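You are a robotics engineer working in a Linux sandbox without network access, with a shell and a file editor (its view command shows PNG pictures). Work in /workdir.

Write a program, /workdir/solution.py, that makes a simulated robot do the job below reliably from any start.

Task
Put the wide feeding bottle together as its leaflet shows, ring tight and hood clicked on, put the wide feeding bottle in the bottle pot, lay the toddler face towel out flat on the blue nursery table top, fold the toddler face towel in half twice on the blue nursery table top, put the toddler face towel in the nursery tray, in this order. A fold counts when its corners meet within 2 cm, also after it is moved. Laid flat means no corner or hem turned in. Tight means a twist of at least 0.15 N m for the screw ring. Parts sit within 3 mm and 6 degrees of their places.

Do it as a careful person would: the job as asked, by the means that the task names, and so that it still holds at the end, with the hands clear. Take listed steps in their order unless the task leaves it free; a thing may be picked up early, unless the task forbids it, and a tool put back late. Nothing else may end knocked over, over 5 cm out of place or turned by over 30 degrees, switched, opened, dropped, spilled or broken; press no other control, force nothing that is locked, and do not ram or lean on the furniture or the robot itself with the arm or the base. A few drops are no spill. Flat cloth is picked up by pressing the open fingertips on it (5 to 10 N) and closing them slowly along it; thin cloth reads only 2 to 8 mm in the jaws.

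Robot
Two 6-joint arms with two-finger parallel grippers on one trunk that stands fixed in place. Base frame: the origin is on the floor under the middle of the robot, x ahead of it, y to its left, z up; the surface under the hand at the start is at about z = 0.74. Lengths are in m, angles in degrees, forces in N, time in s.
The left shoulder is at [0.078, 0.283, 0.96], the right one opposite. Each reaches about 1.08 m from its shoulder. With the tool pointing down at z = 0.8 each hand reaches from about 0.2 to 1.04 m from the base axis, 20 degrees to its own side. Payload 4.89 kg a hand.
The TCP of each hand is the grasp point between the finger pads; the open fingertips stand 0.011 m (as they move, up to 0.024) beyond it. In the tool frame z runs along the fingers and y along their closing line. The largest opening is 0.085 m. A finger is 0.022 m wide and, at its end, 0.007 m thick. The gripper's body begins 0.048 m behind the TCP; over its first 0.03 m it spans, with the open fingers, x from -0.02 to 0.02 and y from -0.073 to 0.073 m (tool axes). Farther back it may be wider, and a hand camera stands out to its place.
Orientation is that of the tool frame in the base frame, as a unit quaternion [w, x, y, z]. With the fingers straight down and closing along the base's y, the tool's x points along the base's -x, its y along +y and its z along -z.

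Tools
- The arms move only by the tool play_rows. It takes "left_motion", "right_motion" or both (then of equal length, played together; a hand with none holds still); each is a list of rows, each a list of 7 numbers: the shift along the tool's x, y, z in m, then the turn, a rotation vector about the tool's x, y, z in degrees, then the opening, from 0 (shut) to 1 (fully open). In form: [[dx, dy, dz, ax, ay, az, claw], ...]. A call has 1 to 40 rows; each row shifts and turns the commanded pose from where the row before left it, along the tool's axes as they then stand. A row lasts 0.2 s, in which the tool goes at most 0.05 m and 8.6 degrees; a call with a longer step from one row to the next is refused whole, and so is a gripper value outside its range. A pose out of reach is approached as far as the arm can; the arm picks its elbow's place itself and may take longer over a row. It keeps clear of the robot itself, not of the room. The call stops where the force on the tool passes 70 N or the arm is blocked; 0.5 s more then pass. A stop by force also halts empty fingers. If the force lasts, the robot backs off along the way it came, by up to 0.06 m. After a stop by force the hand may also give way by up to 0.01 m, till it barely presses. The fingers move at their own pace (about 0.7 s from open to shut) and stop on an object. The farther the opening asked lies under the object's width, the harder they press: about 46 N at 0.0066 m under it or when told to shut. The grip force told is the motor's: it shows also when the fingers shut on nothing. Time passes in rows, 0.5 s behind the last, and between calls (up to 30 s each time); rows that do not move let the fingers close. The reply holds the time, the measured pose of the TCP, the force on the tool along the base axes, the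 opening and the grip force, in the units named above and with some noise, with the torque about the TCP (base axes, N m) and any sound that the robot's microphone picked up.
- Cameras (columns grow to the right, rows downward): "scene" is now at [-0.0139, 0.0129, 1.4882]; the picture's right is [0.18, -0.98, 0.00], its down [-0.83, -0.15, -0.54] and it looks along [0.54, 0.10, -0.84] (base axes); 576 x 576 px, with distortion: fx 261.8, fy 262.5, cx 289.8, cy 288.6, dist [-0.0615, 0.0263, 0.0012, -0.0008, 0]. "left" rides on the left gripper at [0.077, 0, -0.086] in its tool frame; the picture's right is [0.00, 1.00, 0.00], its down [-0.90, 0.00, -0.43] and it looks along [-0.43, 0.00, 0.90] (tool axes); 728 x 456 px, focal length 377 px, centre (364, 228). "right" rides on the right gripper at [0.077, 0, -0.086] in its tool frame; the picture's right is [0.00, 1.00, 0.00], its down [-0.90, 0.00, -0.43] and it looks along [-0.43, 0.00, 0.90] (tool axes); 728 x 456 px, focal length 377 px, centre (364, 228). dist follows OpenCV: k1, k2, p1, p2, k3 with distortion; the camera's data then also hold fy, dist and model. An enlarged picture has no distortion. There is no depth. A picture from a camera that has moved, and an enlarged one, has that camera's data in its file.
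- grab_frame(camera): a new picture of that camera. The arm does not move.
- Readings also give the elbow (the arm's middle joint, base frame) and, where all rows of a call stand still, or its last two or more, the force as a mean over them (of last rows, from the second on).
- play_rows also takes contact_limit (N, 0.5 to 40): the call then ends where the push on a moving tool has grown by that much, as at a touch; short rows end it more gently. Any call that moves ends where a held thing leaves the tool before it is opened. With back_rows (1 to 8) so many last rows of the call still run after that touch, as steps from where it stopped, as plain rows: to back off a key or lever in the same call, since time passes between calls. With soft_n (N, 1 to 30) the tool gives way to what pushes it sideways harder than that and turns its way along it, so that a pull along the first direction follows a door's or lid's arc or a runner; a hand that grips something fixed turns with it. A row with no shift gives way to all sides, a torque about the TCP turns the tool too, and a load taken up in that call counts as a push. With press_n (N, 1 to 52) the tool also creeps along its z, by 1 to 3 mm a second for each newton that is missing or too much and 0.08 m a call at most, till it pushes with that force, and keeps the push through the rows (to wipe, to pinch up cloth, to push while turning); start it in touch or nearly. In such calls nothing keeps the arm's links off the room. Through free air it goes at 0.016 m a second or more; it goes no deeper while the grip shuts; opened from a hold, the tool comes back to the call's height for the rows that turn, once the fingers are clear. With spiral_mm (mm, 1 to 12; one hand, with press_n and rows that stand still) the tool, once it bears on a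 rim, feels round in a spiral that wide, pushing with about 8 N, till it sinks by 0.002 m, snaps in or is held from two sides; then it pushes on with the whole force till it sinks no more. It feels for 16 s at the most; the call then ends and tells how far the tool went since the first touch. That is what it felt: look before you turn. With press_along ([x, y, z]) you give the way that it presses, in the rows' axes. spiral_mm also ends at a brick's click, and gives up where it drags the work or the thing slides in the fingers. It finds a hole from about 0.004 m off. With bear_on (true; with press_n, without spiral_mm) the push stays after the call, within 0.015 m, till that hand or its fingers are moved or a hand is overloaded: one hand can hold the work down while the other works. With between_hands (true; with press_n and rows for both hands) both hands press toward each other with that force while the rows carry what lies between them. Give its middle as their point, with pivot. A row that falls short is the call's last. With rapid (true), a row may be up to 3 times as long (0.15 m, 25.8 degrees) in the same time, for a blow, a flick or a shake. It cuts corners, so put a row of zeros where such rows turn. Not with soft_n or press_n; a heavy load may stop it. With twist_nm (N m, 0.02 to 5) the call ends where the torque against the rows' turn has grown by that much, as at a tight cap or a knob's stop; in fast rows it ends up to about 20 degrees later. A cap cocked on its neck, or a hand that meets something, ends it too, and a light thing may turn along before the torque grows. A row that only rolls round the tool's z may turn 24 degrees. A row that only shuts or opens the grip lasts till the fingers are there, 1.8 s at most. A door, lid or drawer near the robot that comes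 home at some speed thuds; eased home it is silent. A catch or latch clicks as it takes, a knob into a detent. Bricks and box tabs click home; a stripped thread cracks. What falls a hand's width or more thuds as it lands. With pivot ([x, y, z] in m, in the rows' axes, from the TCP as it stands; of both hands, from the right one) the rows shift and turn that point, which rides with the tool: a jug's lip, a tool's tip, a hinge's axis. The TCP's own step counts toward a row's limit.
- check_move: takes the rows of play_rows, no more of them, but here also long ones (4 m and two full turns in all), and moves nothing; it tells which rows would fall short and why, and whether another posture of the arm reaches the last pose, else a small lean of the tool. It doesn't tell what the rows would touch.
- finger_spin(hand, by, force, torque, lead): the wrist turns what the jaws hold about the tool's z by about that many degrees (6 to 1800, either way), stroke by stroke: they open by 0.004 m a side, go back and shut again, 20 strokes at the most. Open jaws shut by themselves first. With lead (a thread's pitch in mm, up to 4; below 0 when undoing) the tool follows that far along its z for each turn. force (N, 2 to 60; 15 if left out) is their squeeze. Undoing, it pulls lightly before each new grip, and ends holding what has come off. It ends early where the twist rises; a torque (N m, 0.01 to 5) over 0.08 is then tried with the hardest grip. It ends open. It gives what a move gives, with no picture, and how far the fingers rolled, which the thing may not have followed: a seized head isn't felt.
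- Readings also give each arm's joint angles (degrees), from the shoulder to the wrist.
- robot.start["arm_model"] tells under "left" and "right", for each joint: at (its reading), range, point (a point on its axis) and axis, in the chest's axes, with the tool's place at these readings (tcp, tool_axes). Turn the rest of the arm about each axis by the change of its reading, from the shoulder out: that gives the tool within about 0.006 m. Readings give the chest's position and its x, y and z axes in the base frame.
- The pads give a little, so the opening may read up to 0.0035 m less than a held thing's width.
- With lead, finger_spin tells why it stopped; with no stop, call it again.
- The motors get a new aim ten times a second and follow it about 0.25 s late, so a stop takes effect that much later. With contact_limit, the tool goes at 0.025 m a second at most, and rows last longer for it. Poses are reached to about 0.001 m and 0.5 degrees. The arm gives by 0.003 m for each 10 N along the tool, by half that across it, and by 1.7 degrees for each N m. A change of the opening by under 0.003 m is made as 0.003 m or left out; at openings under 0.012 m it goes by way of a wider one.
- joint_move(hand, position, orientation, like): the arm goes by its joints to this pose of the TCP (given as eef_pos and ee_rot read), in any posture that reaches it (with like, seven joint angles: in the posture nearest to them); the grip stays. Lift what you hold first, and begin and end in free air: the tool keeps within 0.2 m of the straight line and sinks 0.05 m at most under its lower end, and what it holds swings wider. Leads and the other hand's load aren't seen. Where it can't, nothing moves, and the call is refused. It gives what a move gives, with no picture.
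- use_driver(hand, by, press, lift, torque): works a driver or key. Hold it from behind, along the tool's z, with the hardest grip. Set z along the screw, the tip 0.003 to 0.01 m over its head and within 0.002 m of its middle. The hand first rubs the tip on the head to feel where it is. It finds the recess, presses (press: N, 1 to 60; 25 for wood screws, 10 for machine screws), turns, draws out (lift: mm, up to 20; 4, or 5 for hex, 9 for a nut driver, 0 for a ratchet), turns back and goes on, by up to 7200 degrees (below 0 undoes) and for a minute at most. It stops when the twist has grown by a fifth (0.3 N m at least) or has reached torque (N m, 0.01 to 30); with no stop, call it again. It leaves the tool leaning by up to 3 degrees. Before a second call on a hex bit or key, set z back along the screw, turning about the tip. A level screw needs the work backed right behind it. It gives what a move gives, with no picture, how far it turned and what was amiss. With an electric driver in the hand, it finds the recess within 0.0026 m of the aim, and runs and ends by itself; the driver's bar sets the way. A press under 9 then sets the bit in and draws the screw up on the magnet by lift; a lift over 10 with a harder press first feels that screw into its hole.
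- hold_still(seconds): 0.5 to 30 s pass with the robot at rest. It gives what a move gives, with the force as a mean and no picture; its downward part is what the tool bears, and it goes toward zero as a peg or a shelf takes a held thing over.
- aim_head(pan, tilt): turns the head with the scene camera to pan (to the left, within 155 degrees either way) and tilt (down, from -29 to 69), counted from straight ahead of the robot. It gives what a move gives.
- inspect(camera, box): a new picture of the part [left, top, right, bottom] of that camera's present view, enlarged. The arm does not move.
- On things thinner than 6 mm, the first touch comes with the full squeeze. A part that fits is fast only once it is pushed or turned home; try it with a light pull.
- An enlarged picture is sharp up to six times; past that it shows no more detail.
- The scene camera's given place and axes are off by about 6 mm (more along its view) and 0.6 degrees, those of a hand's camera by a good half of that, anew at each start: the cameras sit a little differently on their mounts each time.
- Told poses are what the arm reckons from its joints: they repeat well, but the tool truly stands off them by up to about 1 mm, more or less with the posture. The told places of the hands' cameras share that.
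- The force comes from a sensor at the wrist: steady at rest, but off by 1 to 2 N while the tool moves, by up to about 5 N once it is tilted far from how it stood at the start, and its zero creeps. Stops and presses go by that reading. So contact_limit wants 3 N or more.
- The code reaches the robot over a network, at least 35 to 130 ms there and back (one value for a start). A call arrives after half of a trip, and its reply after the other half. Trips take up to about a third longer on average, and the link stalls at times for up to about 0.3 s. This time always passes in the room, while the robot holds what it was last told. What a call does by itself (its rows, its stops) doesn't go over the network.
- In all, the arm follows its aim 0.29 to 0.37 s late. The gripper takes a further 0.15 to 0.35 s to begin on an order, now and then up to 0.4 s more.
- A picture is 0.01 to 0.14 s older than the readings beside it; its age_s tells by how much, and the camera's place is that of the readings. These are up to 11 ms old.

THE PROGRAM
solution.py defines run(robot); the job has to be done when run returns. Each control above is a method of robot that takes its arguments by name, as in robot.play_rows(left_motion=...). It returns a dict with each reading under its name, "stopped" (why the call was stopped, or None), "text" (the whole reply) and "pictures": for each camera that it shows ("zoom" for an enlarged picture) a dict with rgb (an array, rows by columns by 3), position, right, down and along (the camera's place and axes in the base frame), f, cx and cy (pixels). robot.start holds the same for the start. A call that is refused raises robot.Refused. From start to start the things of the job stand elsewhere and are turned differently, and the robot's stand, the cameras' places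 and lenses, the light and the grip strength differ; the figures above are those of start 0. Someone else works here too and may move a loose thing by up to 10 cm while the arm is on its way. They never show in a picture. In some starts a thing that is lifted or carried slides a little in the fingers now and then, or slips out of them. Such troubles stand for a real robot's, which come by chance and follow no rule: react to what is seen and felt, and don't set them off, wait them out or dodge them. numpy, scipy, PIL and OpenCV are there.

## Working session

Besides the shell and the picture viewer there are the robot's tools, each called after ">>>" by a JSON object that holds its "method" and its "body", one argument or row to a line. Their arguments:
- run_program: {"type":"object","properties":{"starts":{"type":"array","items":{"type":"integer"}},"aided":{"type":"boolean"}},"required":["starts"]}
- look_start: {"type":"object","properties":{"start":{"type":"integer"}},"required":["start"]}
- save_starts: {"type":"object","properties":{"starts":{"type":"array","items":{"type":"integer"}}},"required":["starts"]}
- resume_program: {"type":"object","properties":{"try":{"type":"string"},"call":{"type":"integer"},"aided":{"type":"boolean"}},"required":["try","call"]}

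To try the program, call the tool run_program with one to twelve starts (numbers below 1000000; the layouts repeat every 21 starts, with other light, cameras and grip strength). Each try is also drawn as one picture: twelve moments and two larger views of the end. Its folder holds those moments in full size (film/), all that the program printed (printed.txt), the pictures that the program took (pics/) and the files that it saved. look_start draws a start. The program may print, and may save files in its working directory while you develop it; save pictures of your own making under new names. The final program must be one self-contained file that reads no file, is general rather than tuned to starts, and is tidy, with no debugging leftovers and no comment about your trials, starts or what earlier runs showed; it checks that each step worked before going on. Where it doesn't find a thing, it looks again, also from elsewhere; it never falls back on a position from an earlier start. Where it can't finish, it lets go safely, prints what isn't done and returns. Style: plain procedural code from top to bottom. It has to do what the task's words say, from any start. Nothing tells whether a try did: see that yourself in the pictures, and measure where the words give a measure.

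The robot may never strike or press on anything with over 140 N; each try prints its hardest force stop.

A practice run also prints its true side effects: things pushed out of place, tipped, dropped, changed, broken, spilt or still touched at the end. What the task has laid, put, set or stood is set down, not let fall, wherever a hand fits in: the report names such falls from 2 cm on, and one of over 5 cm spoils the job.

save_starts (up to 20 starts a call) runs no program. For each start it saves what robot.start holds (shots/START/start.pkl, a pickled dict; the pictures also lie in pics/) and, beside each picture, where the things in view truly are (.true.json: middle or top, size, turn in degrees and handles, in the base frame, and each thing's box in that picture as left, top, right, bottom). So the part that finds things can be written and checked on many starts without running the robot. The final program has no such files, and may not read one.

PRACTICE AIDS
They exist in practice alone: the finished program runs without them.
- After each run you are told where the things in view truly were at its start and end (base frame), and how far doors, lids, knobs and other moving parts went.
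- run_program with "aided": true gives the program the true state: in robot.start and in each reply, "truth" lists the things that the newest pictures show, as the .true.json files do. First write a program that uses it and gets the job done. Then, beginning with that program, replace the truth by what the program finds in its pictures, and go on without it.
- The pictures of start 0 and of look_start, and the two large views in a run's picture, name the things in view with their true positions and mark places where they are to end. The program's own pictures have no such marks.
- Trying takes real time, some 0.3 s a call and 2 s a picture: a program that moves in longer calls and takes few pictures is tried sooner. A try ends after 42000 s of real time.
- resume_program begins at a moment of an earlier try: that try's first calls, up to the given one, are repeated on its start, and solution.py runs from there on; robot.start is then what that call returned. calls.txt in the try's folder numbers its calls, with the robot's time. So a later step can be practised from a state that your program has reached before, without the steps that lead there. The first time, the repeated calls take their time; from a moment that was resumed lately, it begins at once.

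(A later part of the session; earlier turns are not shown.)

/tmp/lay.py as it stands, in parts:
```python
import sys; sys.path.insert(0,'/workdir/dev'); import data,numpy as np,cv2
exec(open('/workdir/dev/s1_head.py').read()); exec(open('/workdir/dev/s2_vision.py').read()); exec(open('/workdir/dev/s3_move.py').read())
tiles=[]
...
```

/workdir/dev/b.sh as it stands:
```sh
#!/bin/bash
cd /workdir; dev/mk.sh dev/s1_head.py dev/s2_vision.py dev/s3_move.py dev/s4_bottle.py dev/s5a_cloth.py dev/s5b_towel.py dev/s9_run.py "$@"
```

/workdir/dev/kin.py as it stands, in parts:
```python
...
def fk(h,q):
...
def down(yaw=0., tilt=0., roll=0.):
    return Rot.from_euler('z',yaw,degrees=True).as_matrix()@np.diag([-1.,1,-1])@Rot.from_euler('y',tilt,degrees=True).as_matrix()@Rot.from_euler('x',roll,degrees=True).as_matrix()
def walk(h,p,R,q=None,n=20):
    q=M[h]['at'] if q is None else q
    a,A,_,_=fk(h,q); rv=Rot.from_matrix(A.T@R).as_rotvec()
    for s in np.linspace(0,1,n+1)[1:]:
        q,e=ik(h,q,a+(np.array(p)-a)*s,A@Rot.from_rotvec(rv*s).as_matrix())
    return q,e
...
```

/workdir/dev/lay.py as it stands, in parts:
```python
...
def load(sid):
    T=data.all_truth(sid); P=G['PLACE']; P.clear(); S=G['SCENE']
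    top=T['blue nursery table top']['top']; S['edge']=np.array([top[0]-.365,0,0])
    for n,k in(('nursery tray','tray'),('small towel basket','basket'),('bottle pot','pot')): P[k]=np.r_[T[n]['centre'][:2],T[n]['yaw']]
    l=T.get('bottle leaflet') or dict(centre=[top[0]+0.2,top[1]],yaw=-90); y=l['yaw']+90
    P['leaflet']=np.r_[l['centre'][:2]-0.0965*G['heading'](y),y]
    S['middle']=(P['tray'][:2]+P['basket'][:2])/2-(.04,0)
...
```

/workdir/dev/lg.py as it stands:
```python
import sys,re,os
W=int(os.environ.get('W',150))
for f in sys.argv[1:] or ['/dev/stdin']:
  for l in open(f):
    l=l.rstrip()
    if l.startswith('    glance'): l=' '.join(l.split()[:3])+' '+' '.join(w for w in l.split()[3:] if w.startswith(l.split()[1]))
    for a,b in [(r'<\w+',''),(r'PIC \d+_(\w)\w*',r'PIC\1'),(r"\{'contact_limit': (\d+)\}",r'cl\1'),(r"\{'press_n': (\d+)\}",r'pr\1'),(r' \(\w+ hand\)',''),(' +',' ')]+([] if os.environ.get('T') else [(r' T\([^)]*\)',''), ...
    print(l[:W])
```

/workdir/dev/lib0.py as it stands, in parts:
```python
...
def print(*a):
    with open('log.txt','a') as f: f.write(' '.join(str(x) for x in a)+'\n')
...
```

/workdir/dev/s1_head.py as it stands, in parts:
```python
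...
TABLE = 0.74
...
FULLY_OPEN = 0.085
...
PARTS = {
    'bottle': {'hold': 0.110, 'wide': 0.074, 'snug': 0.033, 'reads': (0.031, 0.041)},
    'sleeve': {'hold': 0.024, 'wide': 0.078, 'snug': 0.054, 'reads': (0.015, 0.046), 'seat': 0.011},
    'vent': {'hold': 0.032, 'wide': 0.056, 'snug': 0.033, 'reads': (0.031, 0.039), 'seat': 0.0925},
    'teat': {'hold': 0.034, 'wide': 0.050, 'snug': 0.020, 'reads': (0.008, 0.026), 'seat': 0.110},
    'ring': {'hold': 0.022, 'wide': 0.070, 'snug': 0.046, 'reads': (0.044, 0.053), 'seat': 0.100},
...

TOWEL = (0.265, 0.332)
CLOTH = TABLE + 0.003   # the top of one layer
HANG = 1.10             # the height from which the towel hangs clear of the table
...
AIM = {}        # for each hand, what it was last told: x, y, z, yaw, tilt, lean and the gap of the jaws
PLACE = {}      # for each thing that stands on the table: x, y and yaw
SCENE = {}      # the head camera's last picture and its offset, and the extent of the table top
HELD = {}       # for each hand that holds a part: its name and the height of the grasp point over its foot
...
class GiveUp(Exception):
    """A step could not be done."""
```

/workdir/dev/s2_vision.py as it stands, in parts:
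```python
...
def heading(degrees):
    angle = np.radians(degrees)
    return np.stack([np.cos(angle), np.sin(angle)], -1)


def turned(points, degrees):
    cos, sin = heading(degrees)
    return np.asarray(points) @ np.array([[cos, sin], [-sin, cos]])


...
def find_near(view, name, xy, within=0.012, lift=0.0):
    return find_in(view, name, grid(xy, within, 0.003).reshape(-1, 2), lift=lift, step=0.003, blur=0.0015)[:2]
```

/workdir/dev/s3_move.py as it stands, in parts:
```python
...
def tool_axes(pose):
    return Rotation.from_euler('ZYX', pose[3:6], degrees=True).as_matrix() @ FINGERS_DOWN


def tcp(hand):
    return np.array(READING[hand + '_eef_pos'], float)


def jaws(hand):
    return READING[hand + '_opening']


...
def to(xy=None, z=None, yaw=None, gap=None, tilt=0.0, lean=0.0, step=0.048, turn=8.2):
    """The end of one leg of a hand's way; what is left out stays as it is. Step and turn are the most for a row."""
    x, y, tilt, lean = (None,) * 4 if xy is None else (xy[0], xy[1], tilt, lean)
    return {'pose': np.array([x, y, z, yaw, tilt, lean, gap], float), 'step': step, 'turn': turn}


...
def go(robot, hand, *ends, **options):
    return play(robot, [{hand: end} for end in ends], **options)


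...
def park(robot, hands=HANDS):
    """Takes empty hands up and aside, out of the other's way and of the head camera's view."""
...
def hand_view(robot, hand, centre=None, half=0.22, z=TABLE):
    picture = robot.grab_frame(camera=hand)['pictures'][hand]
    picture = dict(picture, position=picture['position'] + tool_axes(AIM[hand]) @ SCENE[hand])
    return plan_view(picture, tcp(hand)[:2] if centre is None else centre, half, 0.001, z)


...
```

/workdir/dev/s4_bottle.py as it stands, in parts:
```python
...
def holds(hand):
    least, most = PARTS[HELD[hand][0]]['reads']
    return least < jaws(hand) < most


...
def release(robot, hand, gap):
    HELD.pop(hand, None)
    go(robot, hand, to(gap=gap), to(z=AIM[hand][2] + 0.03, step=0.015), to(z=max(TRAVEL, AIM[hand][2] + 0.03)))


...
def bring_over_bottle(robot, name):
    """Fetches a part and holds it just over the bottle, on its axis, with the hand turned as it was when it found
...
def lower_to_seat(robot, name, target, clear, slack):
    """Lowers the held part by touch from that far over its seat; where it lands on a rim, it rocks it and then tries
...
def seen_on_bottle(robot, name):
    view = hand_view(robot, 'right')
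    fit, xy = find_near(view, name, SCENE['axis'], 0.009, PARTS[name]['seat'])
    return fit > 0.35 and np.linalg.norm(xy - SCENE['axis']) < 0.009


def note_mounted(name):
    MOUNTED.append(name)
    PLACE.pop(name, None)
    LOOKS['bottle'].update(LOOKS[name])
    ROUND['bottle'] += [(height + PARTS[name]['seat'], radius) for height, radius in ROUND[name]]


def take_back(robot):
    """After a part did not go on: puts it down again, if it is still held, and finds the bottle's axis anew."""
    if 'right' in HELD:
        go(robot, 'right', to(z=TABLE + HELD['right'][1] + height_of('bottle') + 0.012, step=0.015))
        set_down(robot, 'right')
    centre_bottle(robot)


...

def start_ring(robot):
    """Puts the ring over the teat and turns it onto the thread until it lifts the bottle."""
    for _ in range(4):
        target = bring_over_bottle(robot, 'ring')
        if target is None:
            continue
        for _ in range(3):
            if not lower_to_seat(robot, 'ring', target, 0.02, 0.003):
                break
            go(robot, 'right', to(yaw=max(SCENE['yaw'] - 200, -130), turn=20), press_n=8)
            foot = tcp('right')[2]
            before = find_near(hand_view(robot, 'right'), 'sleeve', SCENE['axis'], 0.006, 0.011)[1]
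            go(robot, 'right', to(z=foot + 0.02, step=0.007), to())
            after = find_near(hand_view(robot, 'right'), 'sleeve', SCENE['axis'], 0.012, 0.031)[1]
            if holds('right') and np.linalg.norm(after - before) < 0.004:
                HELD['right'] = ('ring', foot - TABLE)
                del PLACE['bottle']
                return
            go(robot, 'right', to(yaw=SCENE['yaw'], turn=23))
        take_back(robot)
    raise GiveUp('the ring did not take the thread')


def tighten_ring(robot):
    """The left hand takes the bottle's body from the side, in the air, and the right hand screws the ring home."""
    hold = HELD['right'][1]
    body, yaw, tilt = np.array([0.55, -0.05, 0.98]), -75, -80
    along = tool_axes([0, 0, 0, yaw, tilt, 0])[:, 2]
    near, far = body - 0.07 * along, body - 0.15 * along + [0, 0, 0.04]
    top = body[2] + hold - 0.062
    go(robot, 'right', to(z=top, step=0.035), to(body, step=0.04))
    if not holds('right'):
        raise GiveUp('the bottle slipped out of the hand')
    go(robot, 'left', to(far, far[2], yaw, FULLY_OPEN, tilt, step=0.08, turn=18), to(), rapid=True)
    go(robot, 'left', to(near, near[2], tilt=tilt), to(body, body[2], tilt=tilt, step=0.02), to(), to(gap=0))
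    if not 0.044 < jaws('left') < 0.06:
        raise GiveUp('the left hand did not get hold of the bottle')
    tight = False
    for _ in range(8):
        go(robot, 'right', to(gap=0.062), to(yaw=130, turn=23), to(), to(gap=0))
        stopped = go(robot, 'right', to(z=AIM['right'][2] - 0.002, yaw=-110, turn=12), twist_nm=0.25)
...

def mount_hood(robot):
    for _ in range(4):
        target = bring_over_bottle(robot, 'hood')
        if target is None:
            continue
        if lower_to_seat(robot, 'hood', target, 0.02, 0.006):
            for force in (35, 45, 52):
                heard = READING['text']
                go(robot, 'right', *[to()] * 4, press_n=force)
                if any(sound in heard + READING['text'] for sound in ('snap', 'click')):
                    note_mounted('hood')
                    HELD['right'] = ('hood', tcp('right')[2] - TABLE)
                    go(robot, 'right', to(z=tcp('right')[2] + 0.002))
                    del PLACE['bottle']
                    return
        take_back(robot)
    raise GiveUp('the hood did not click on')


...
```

View /tmp/a.png

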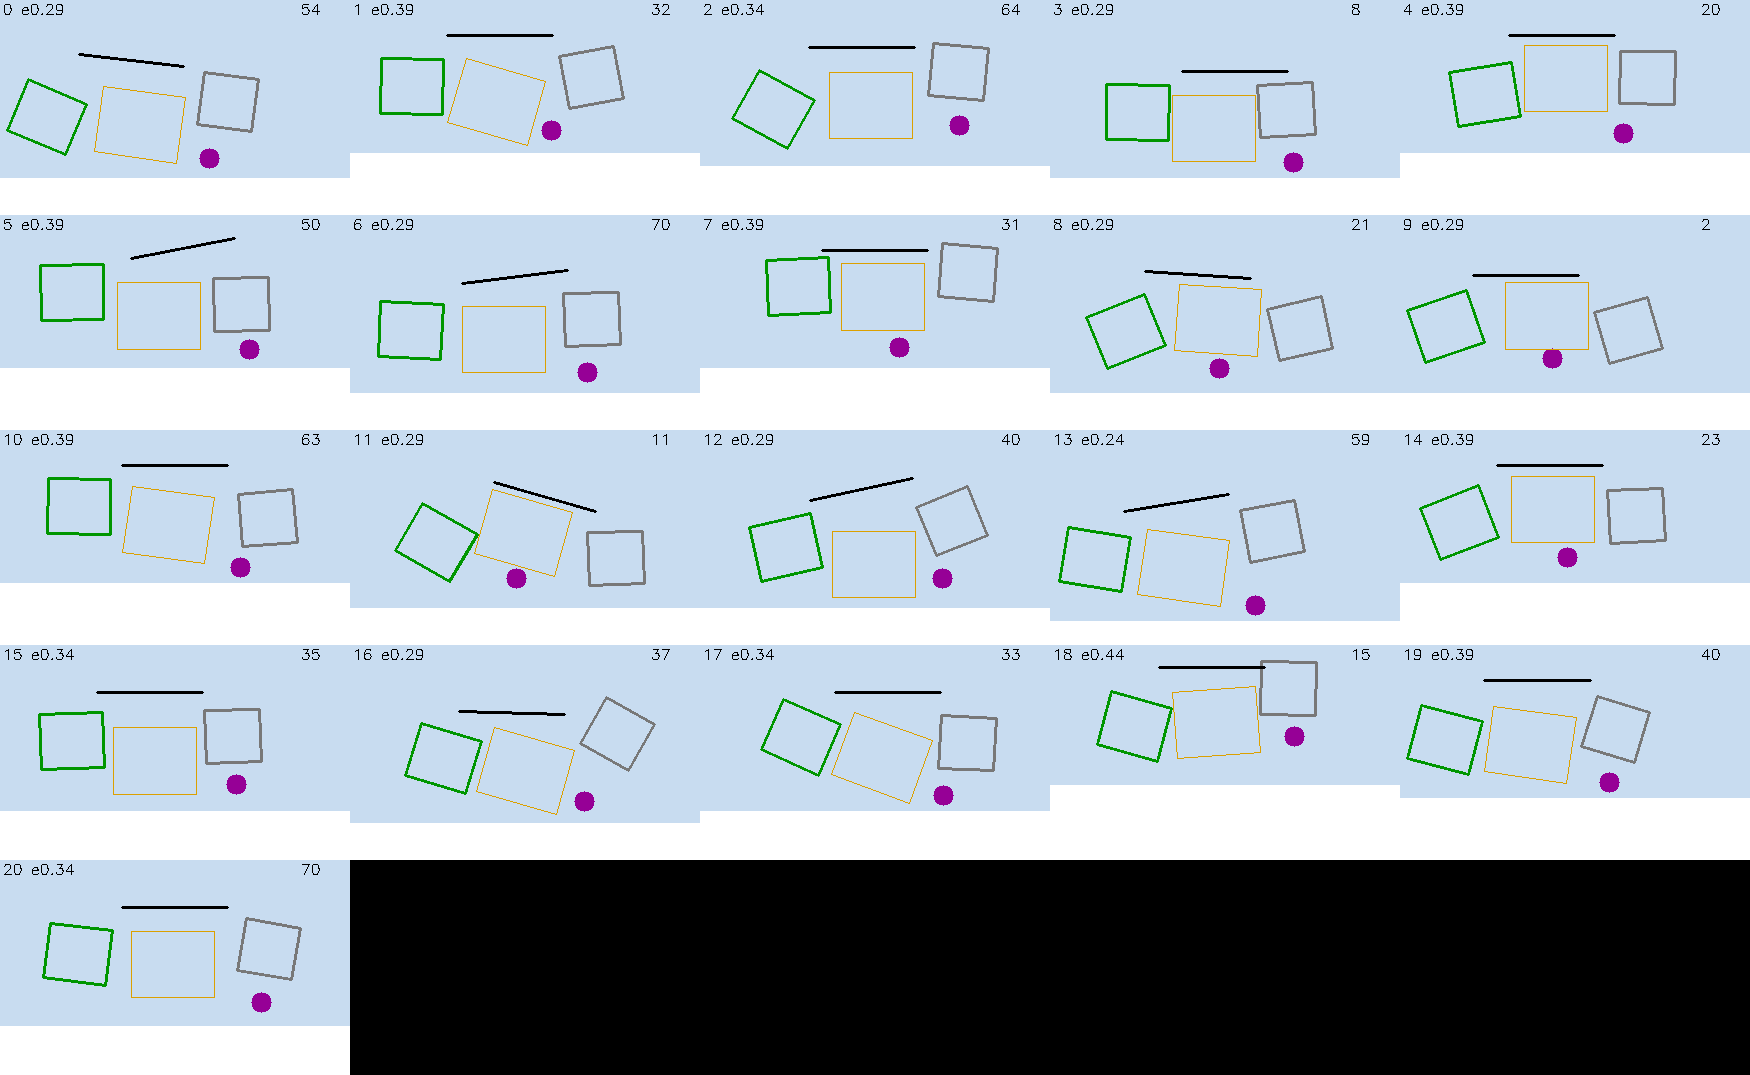

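```bash
cd /workdir
python3 - <<'E'
import re
p='dev/s4_bottle.py'; s=open(p).read()
a=s.index('def start_ring'); b=s.index('def mount_hood')
new='''def start_ring(robot):
    """Puts the ring over the teat and turns it onto the thread until it lifts the bottle. Gives how far it turned."""
    for _ in range(4):
        target = bring_over_bottle(robot, 'ring')
        if target is None:
            continue
        for _ in range(3):
            if not lower_to_seat(robot, 'ring', target, 0.02, 0.003):
                break
            go(robot, 'right', to(yaw=max(SCENE['yaw'] - 200, -130), turn=20), press_n=8)
            foot = tcp('right')[2]
            before = find_near(hand_view(robot, 'right'), 'sleeve', SCENE['axis'], 0.006, 0.011)[1]
            go(robot, 'right', to(z=foot + 0.02, step=0.007), to())
            after = find_near(hand_view(robot, 'right'), 'sleeve', SCENE['axis'], 0.012, 0.031)[1]
            if holds('right') and np.linalg.norm(after - before) < 0.004:
                HELD['right'] = ('ring', foot - TABLE)
                del PLACE['bottle']
                return SCENE['yaw'] - AIM['right'][3]
            go(robot, 'right', to(yaw=SCENE['yaw'], turn=23))
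        take_back(robot)
    raise GiveUp('the ring did not take the thread')


def turn_ring(robot, degrees):
    """Screws the ring on by that much, or off if below 0, stroke by stroke. Gives how far it went before it stuck."""
    done = 0.0
    while abs(degrees - done) > 1:
        stroke = np.clip(degrees - done, -330, 280)
        first = 150 if stroke > 0 else 200 + stroke
        go(robot, 'right', to(gap=0.062), to(yaw=first, turn=23), to(), to(gap=0))
        end = to(z=AIM['right'][2] - PITCH * stroke / 360, yaw=first - stroke, turn=12 if stroke > 0 else 20)
        stuck = go(robot, 'right', end, **{'twist_nm': 0.25} if stroke > 0 else {})
        done += first - AIM['right'][3]
        if stuck:
            break
    return done


def reseat_ring(robot, turns):
    """Unscrews a ring that has jammed, stirs the teat and the vent to the middle with it and starts it anew."""
    turn_ring(robot, -turns - 50)
    xy, z = AIM['right'][:2], AIM['right'][2]
    stirring = [to(xy + 0.003 * heading(angle)) for angle in range(0, 721, 45)]
    go(robot, 'right', to(z=z + 0.0025), to(), *stirring, to(xy), to(z=z - 0.0015), to())
    go(robot, 'right', to(), to(yaw=AIM['right'][3] - 90, turn=15), press_n=4)
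    return 90


def tighten_ring(robot, turns):
    """The left hand takes the bottle's body from the side, in the air, and the right hand screws the ring home. A ring
    that sticks long before the end of its thread has jammed on a vent that lies askew."""
    hold = HELD['right'][1]
    body, yaw, tilt = np.array([0.55, -0.05, 0.98]), -75, -80
    along = tool_axes([0, 0, 0, yaw, tilt, 0])[:, 2]
    near, far = body - 0.07 * along, body - 0.15 * along + [0, 0, 0.04]
    top = body[2] + hold - 0.062
    go(robot, 'right', to(z=top, step=0.035), to(body, step=0.04))
    if not holds('right'):
        raise GiveUp('the bottle slipped out of the hand')
    go(robot, 'left', to(far, far[2], yaw, FULLY_OPEN, tilt, step=0.08, turn=18), to(), rapid=True)
    go(robot, 'left', to(near, near[2], tilt=tilt), to(body, body[2], tilt=tilt, step=0.02), to(), to(gap=0))
    gripped, tight = 0.044 < jaws('left') < 0.06, False
    for attempt in range(6 * gripped):
        if attempt:
            turns = reseat_ring(robot, turns if turns < 1.4 * THREAD else 0)
        turns += turn_ring(robot, 1.5 * THREAD - turns)
        tight = 0.8 * THREAD < turns < 1.4 * THREAD and holds('right')
        if tight:
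            break
    hold -= top - tcp('right')[2]
    HELD['right'] = ('ring', hold)
    go(robot, 'left', to(gap=FULLY_OPEN), to(near, near[2], tilt=tilt, step=0.025), to(far, far[2], tilt=tilt))
    park(robot, ['left'])
    go(robot, 'right', to(SCENE['axis'], yaw=0), to(z=TABLE + hold + 0.02, step=0.04))
    go(robot, 'right', to(z=TABLE + hold - 0.015, step=0.004), contact_limit=4)
    SCENE['axis'] = tcp('right')[:2]
    PLACE['bottle'] = np.r_[SCENE['axis'], 0]
    release(robot, 'right', 0.07)
    if not tight:
        raise GiveUp('the ring did not come tight')
    PARTS['ring']['seat'] -= PITCH * THREAD / 360
    PARTS['bottle'].update(hold=0.118, wide=0.070, snug=0.046, reads=PARTS['ring']['reads'])
    if not seen_on_bottle(robot, 'ring'):
        raise GiveUp('the bottle does not stand where it was put')
    note_mounted('ring')


'''
s=s[:a]+new+s[b:]
s=s.replace("    start_ring(robot)\n    tighten_ring(robot)\n","    tighten_ring(robot, start_ring(robot))\n")
open(p,'w').write(s)
p='dev/s1_head.py'; s=open(p).read()
s=s.replace("\nTOWEL = (0.265","PITCH = 0.003\nTHREAD = 750            # how far the ring turns from the start of its thread until it is tight\n\nTOWEL = (0.265")
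open(p,'w').write(s)
E
W=200 T=1 python3 dev/lg.py runs/013_start0/log.txt | grep "tighten\|start_ring" | cut -c1-190; for s in 9 13 18; do W=200 T=1 python3 dev/lg.py runs/013_start$s/log.txt | grep "twist" | cut -c1-190; done
```

```text
#115 206s start_ring:736 R(365,302.8,860.8) o49.6 F(-0.2,0.3,6.5) T(-23,10,3) pr8
#117 208s start_ring:739 R(364.5,302.4,881.4) o49.6 F(0.8,0.1,-0.9)
#119 212s tighten_ring:757 R(550,-51.4,1039.2) o49.6 F(0.5,1,-0.2)
#120 215s tighten_ring:760 L(511.4,92.6,1045.4) o84.8 F(-1.2,1.1,3.1)
#121 219s tighten_ring:761 L(549.5,-50.7,979.2) o50.4 F(-1.2,0.9,3.1)
#122 225s tighten_ring:766 R(549.9,-51,1039.1) o50.0 F(-0.2,0.9,0.7)
#123 230s tighten_ring:767 R(549.4,-51,1037.2) o49.6 F(0.7,0.3,-0.3) T(11,29,2) {'twist_nm': 0.25}
#124 235s tighten_ring:766 R(549.6,-51.1,1037.3) o49.6 F(0.3,0.2,-0.2)
#125 240s tighten_ring:767 R(549.7,-51.4,1035.2) o49.6 F(0.9,1.2,1.8) T(-10,43,1) {'twist_nm': 0.25}
#126 246s tighten_ring:766 R(550.1,-51.5,1035.2) o49.6 F(0.1,0.9,0.3)
#127 248s tighten_ring:767 R(549.7,-51.9,1034.4) o48.8 F(0.2,-1.3,0.7) T(6,25,-17) {'twist_nm': 0.25} row 7: the torque grew by the amount asked
#128 250s tighten_ring:773 L(512.9,92.9,1045) o85.2 F(-1.1,0.1,2.5)
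#130 256s tighten_ring:775 R(350.9,294.3,876.3) o48.8 F(1,0.5,0.8)
#131 259s tighten_ring:776 R(351.2,294.6,857.1) o48.8 F(0.1,-0.1,1.7) T(-4,5,0) cl4 row 7: touch
#101 185s tighten_ring:767 R(550.2,-50,1036.2) o50.4 F(0.8,0.2,0.6) T(-7,15,3) {'twist_nm': 0.25}
#103 195s tighten_ring:767 R(550.1,-49.7,1034.3) o50.4 F(-0.2,1.3,0.2) T(-19,-38,-2) {'twist_nm': 0.25}
#105 202s tighten_ring:767 R(549.7,-50,1033.9) o49.2 F(0.6,0.7,0.3) T(-13,7,-5) {'twist_nm': 0.25} row 8: the torque grew by the amount asked
#107 186s tighten_ring:767 R(550,-50.7,1036) o49.1 F(-3.9,-1.4,0) T(10,-2,3) {'twist_nm': 0.25}
#109 196s tighten_ring:767 R(550,-50.6,1034.3) o49.1 F(-3.1,-1,-0.7) T(1,-17,3) {'twist_nm': 0.25}
#111 203s tighten_ring:767 R(549.6,-50.8,1034) o49.1 F(-1.8,-0.7,-0.3) T(31,2,-3) {'twist_nm': 0.25} row 7: the torque grew by the amount asked
#129 229s tighten_ring:767 R(550.2,-50.3,1037.6) o48.7 F(3.1,-0.1,0.3) T(-11,-31,2) {'twist_nm': 0.25}
#131 239s tighten_ring:767 R(550.5,-50.4,1035.2) o48.7 F(1.9,0.5,2.1) T(-7,-36,-1) {'twist_nm': 0.25}
#133 246s tighten_ring:767 R(550.2,-49.5,1034.9) o48.7 F(-0.9,0.7,0.7) T(-8,-21,-5) {'twist_nm': 0.25} row 7: the torque grew by the amount asked
```

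```bash
cd /workdir/dev; cat > /tmp/t.py <<'E'
import sys; sys.path.insert(0,'/workdir/dev')
import kin,numpy as np
np.set_printoptions(precision=3,suppress=True,linewidth=200)
def skel(h,p,yaw):
    R=kin.down(yaw); q,e=kin.walk(h,p,R); a,A,pts,ax=kin.fk(h,q); return np.vstack([pts[[1,3,4,5,6]],a]),e
for h,p,y in(('left',[.6,.12,.77],-90),('right',[.6,-.12,.77],90),('left',[.7,-.12,.77],-170)):
    print(h,p); print(skel(h,p,y)[0])
def dist(L,R):
    a=skel('left',[*L,.77],-90)[0]; b=skel('right',[*R,.77],90)[0]
    f=lambda s:np.vstack([np.linspace(s[i],s[i+1],12) for i in range(len(s)-1)])
    return np.linalg.norm(f(a)[:,None]-f(b)[None],axis=2).min()
def rule(L,R):
    B={'l':np.array([.06,.42]),'r':np.array([.06,-.42])}; t=np.linspace(0,1,30)[:,None]
    return np.linalg.norm((B['l']+t*(L-B['l']))[:,None]-(B['r']+t*(R-B['r']))[None],axis=2).min()
for L,R in(((.6,.076),(.6,-.076)),((.6,.062),(.6,-.062)),((.46,-.05),(.7,-.12)),((.46,-.12),(.7,-.12)),((.7,-.12),(.46,-.12)),((.7,0),(.46,0)),((.7,.05),(.46,0)),((.7,.1),(.46,0)),((.46,.1),(.7,.1)),((.8,0),(.55,0)),((.6,0),(.35,0))):
    print(L,R,'%.3f %.3f'%(dist(L,R),rule(np.array(L),np.array(R))))
E
python3 /tmp/t.py
```

```text
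left [0.6, 0.12, 0.77]
[[0.021 0.288 0.96 ]
 [0.293 0.344 1.307]
 [0.54  0.27  1.012]
 [0.504 0.148 1.012]
 [0.6   0.12  0.912]
 [0.6   0.12  0.77 ]]
right [0.6, -0.12, 0.77]
[[ 0.021 -0.288  0.96 ]
 [ 0.293 -0.344  1.307]
 [ 0.54  -0.27   1.012]
 [ 0.504 -0.148  1.012]
 [ 0.6   -0.12   0.912]
 [ 0.6   -0.12   0.77 ]]
left [0.7, -0.12, 0.77]
[[-0.011  0.302  0.96 ]
 [ 0.372  0.224  1.172]
 [ 0.679  0.04   1.012]
 [ 0.614 -0.069  1.012]
 [ 0.7   -0.12   0.912]
 [ 0.7   -0.12   0.77 ]]
(0.6, 0.076) (0.6, -0.076) 0.152 0.152
(0.6, 0.062) (0.6, -0.062) 0.124 0.124
(0.46, -0.05) (0.7, -0.12) 0.198 0.165
(0.46, -0.12) (0.7, -0.12) 0.176 0.102
(0.7, -0.12) (0.46, -0.12) 0.191 0.155
(0.7, 0) (0.46, 0) 0.183 0.132
(0.7, 0.05) (0.46, 0) 0.196 0.163
(0.7, 0.1) (0.46, 0) 0.216 0.197
(0.46, 0.1) (0.7, 0.1) 0.189 0.152
(0.8, 0) (0.55, 0) 0.189 0.124
(0.6, 0) (0.35, 0) 0.194 0.154
```

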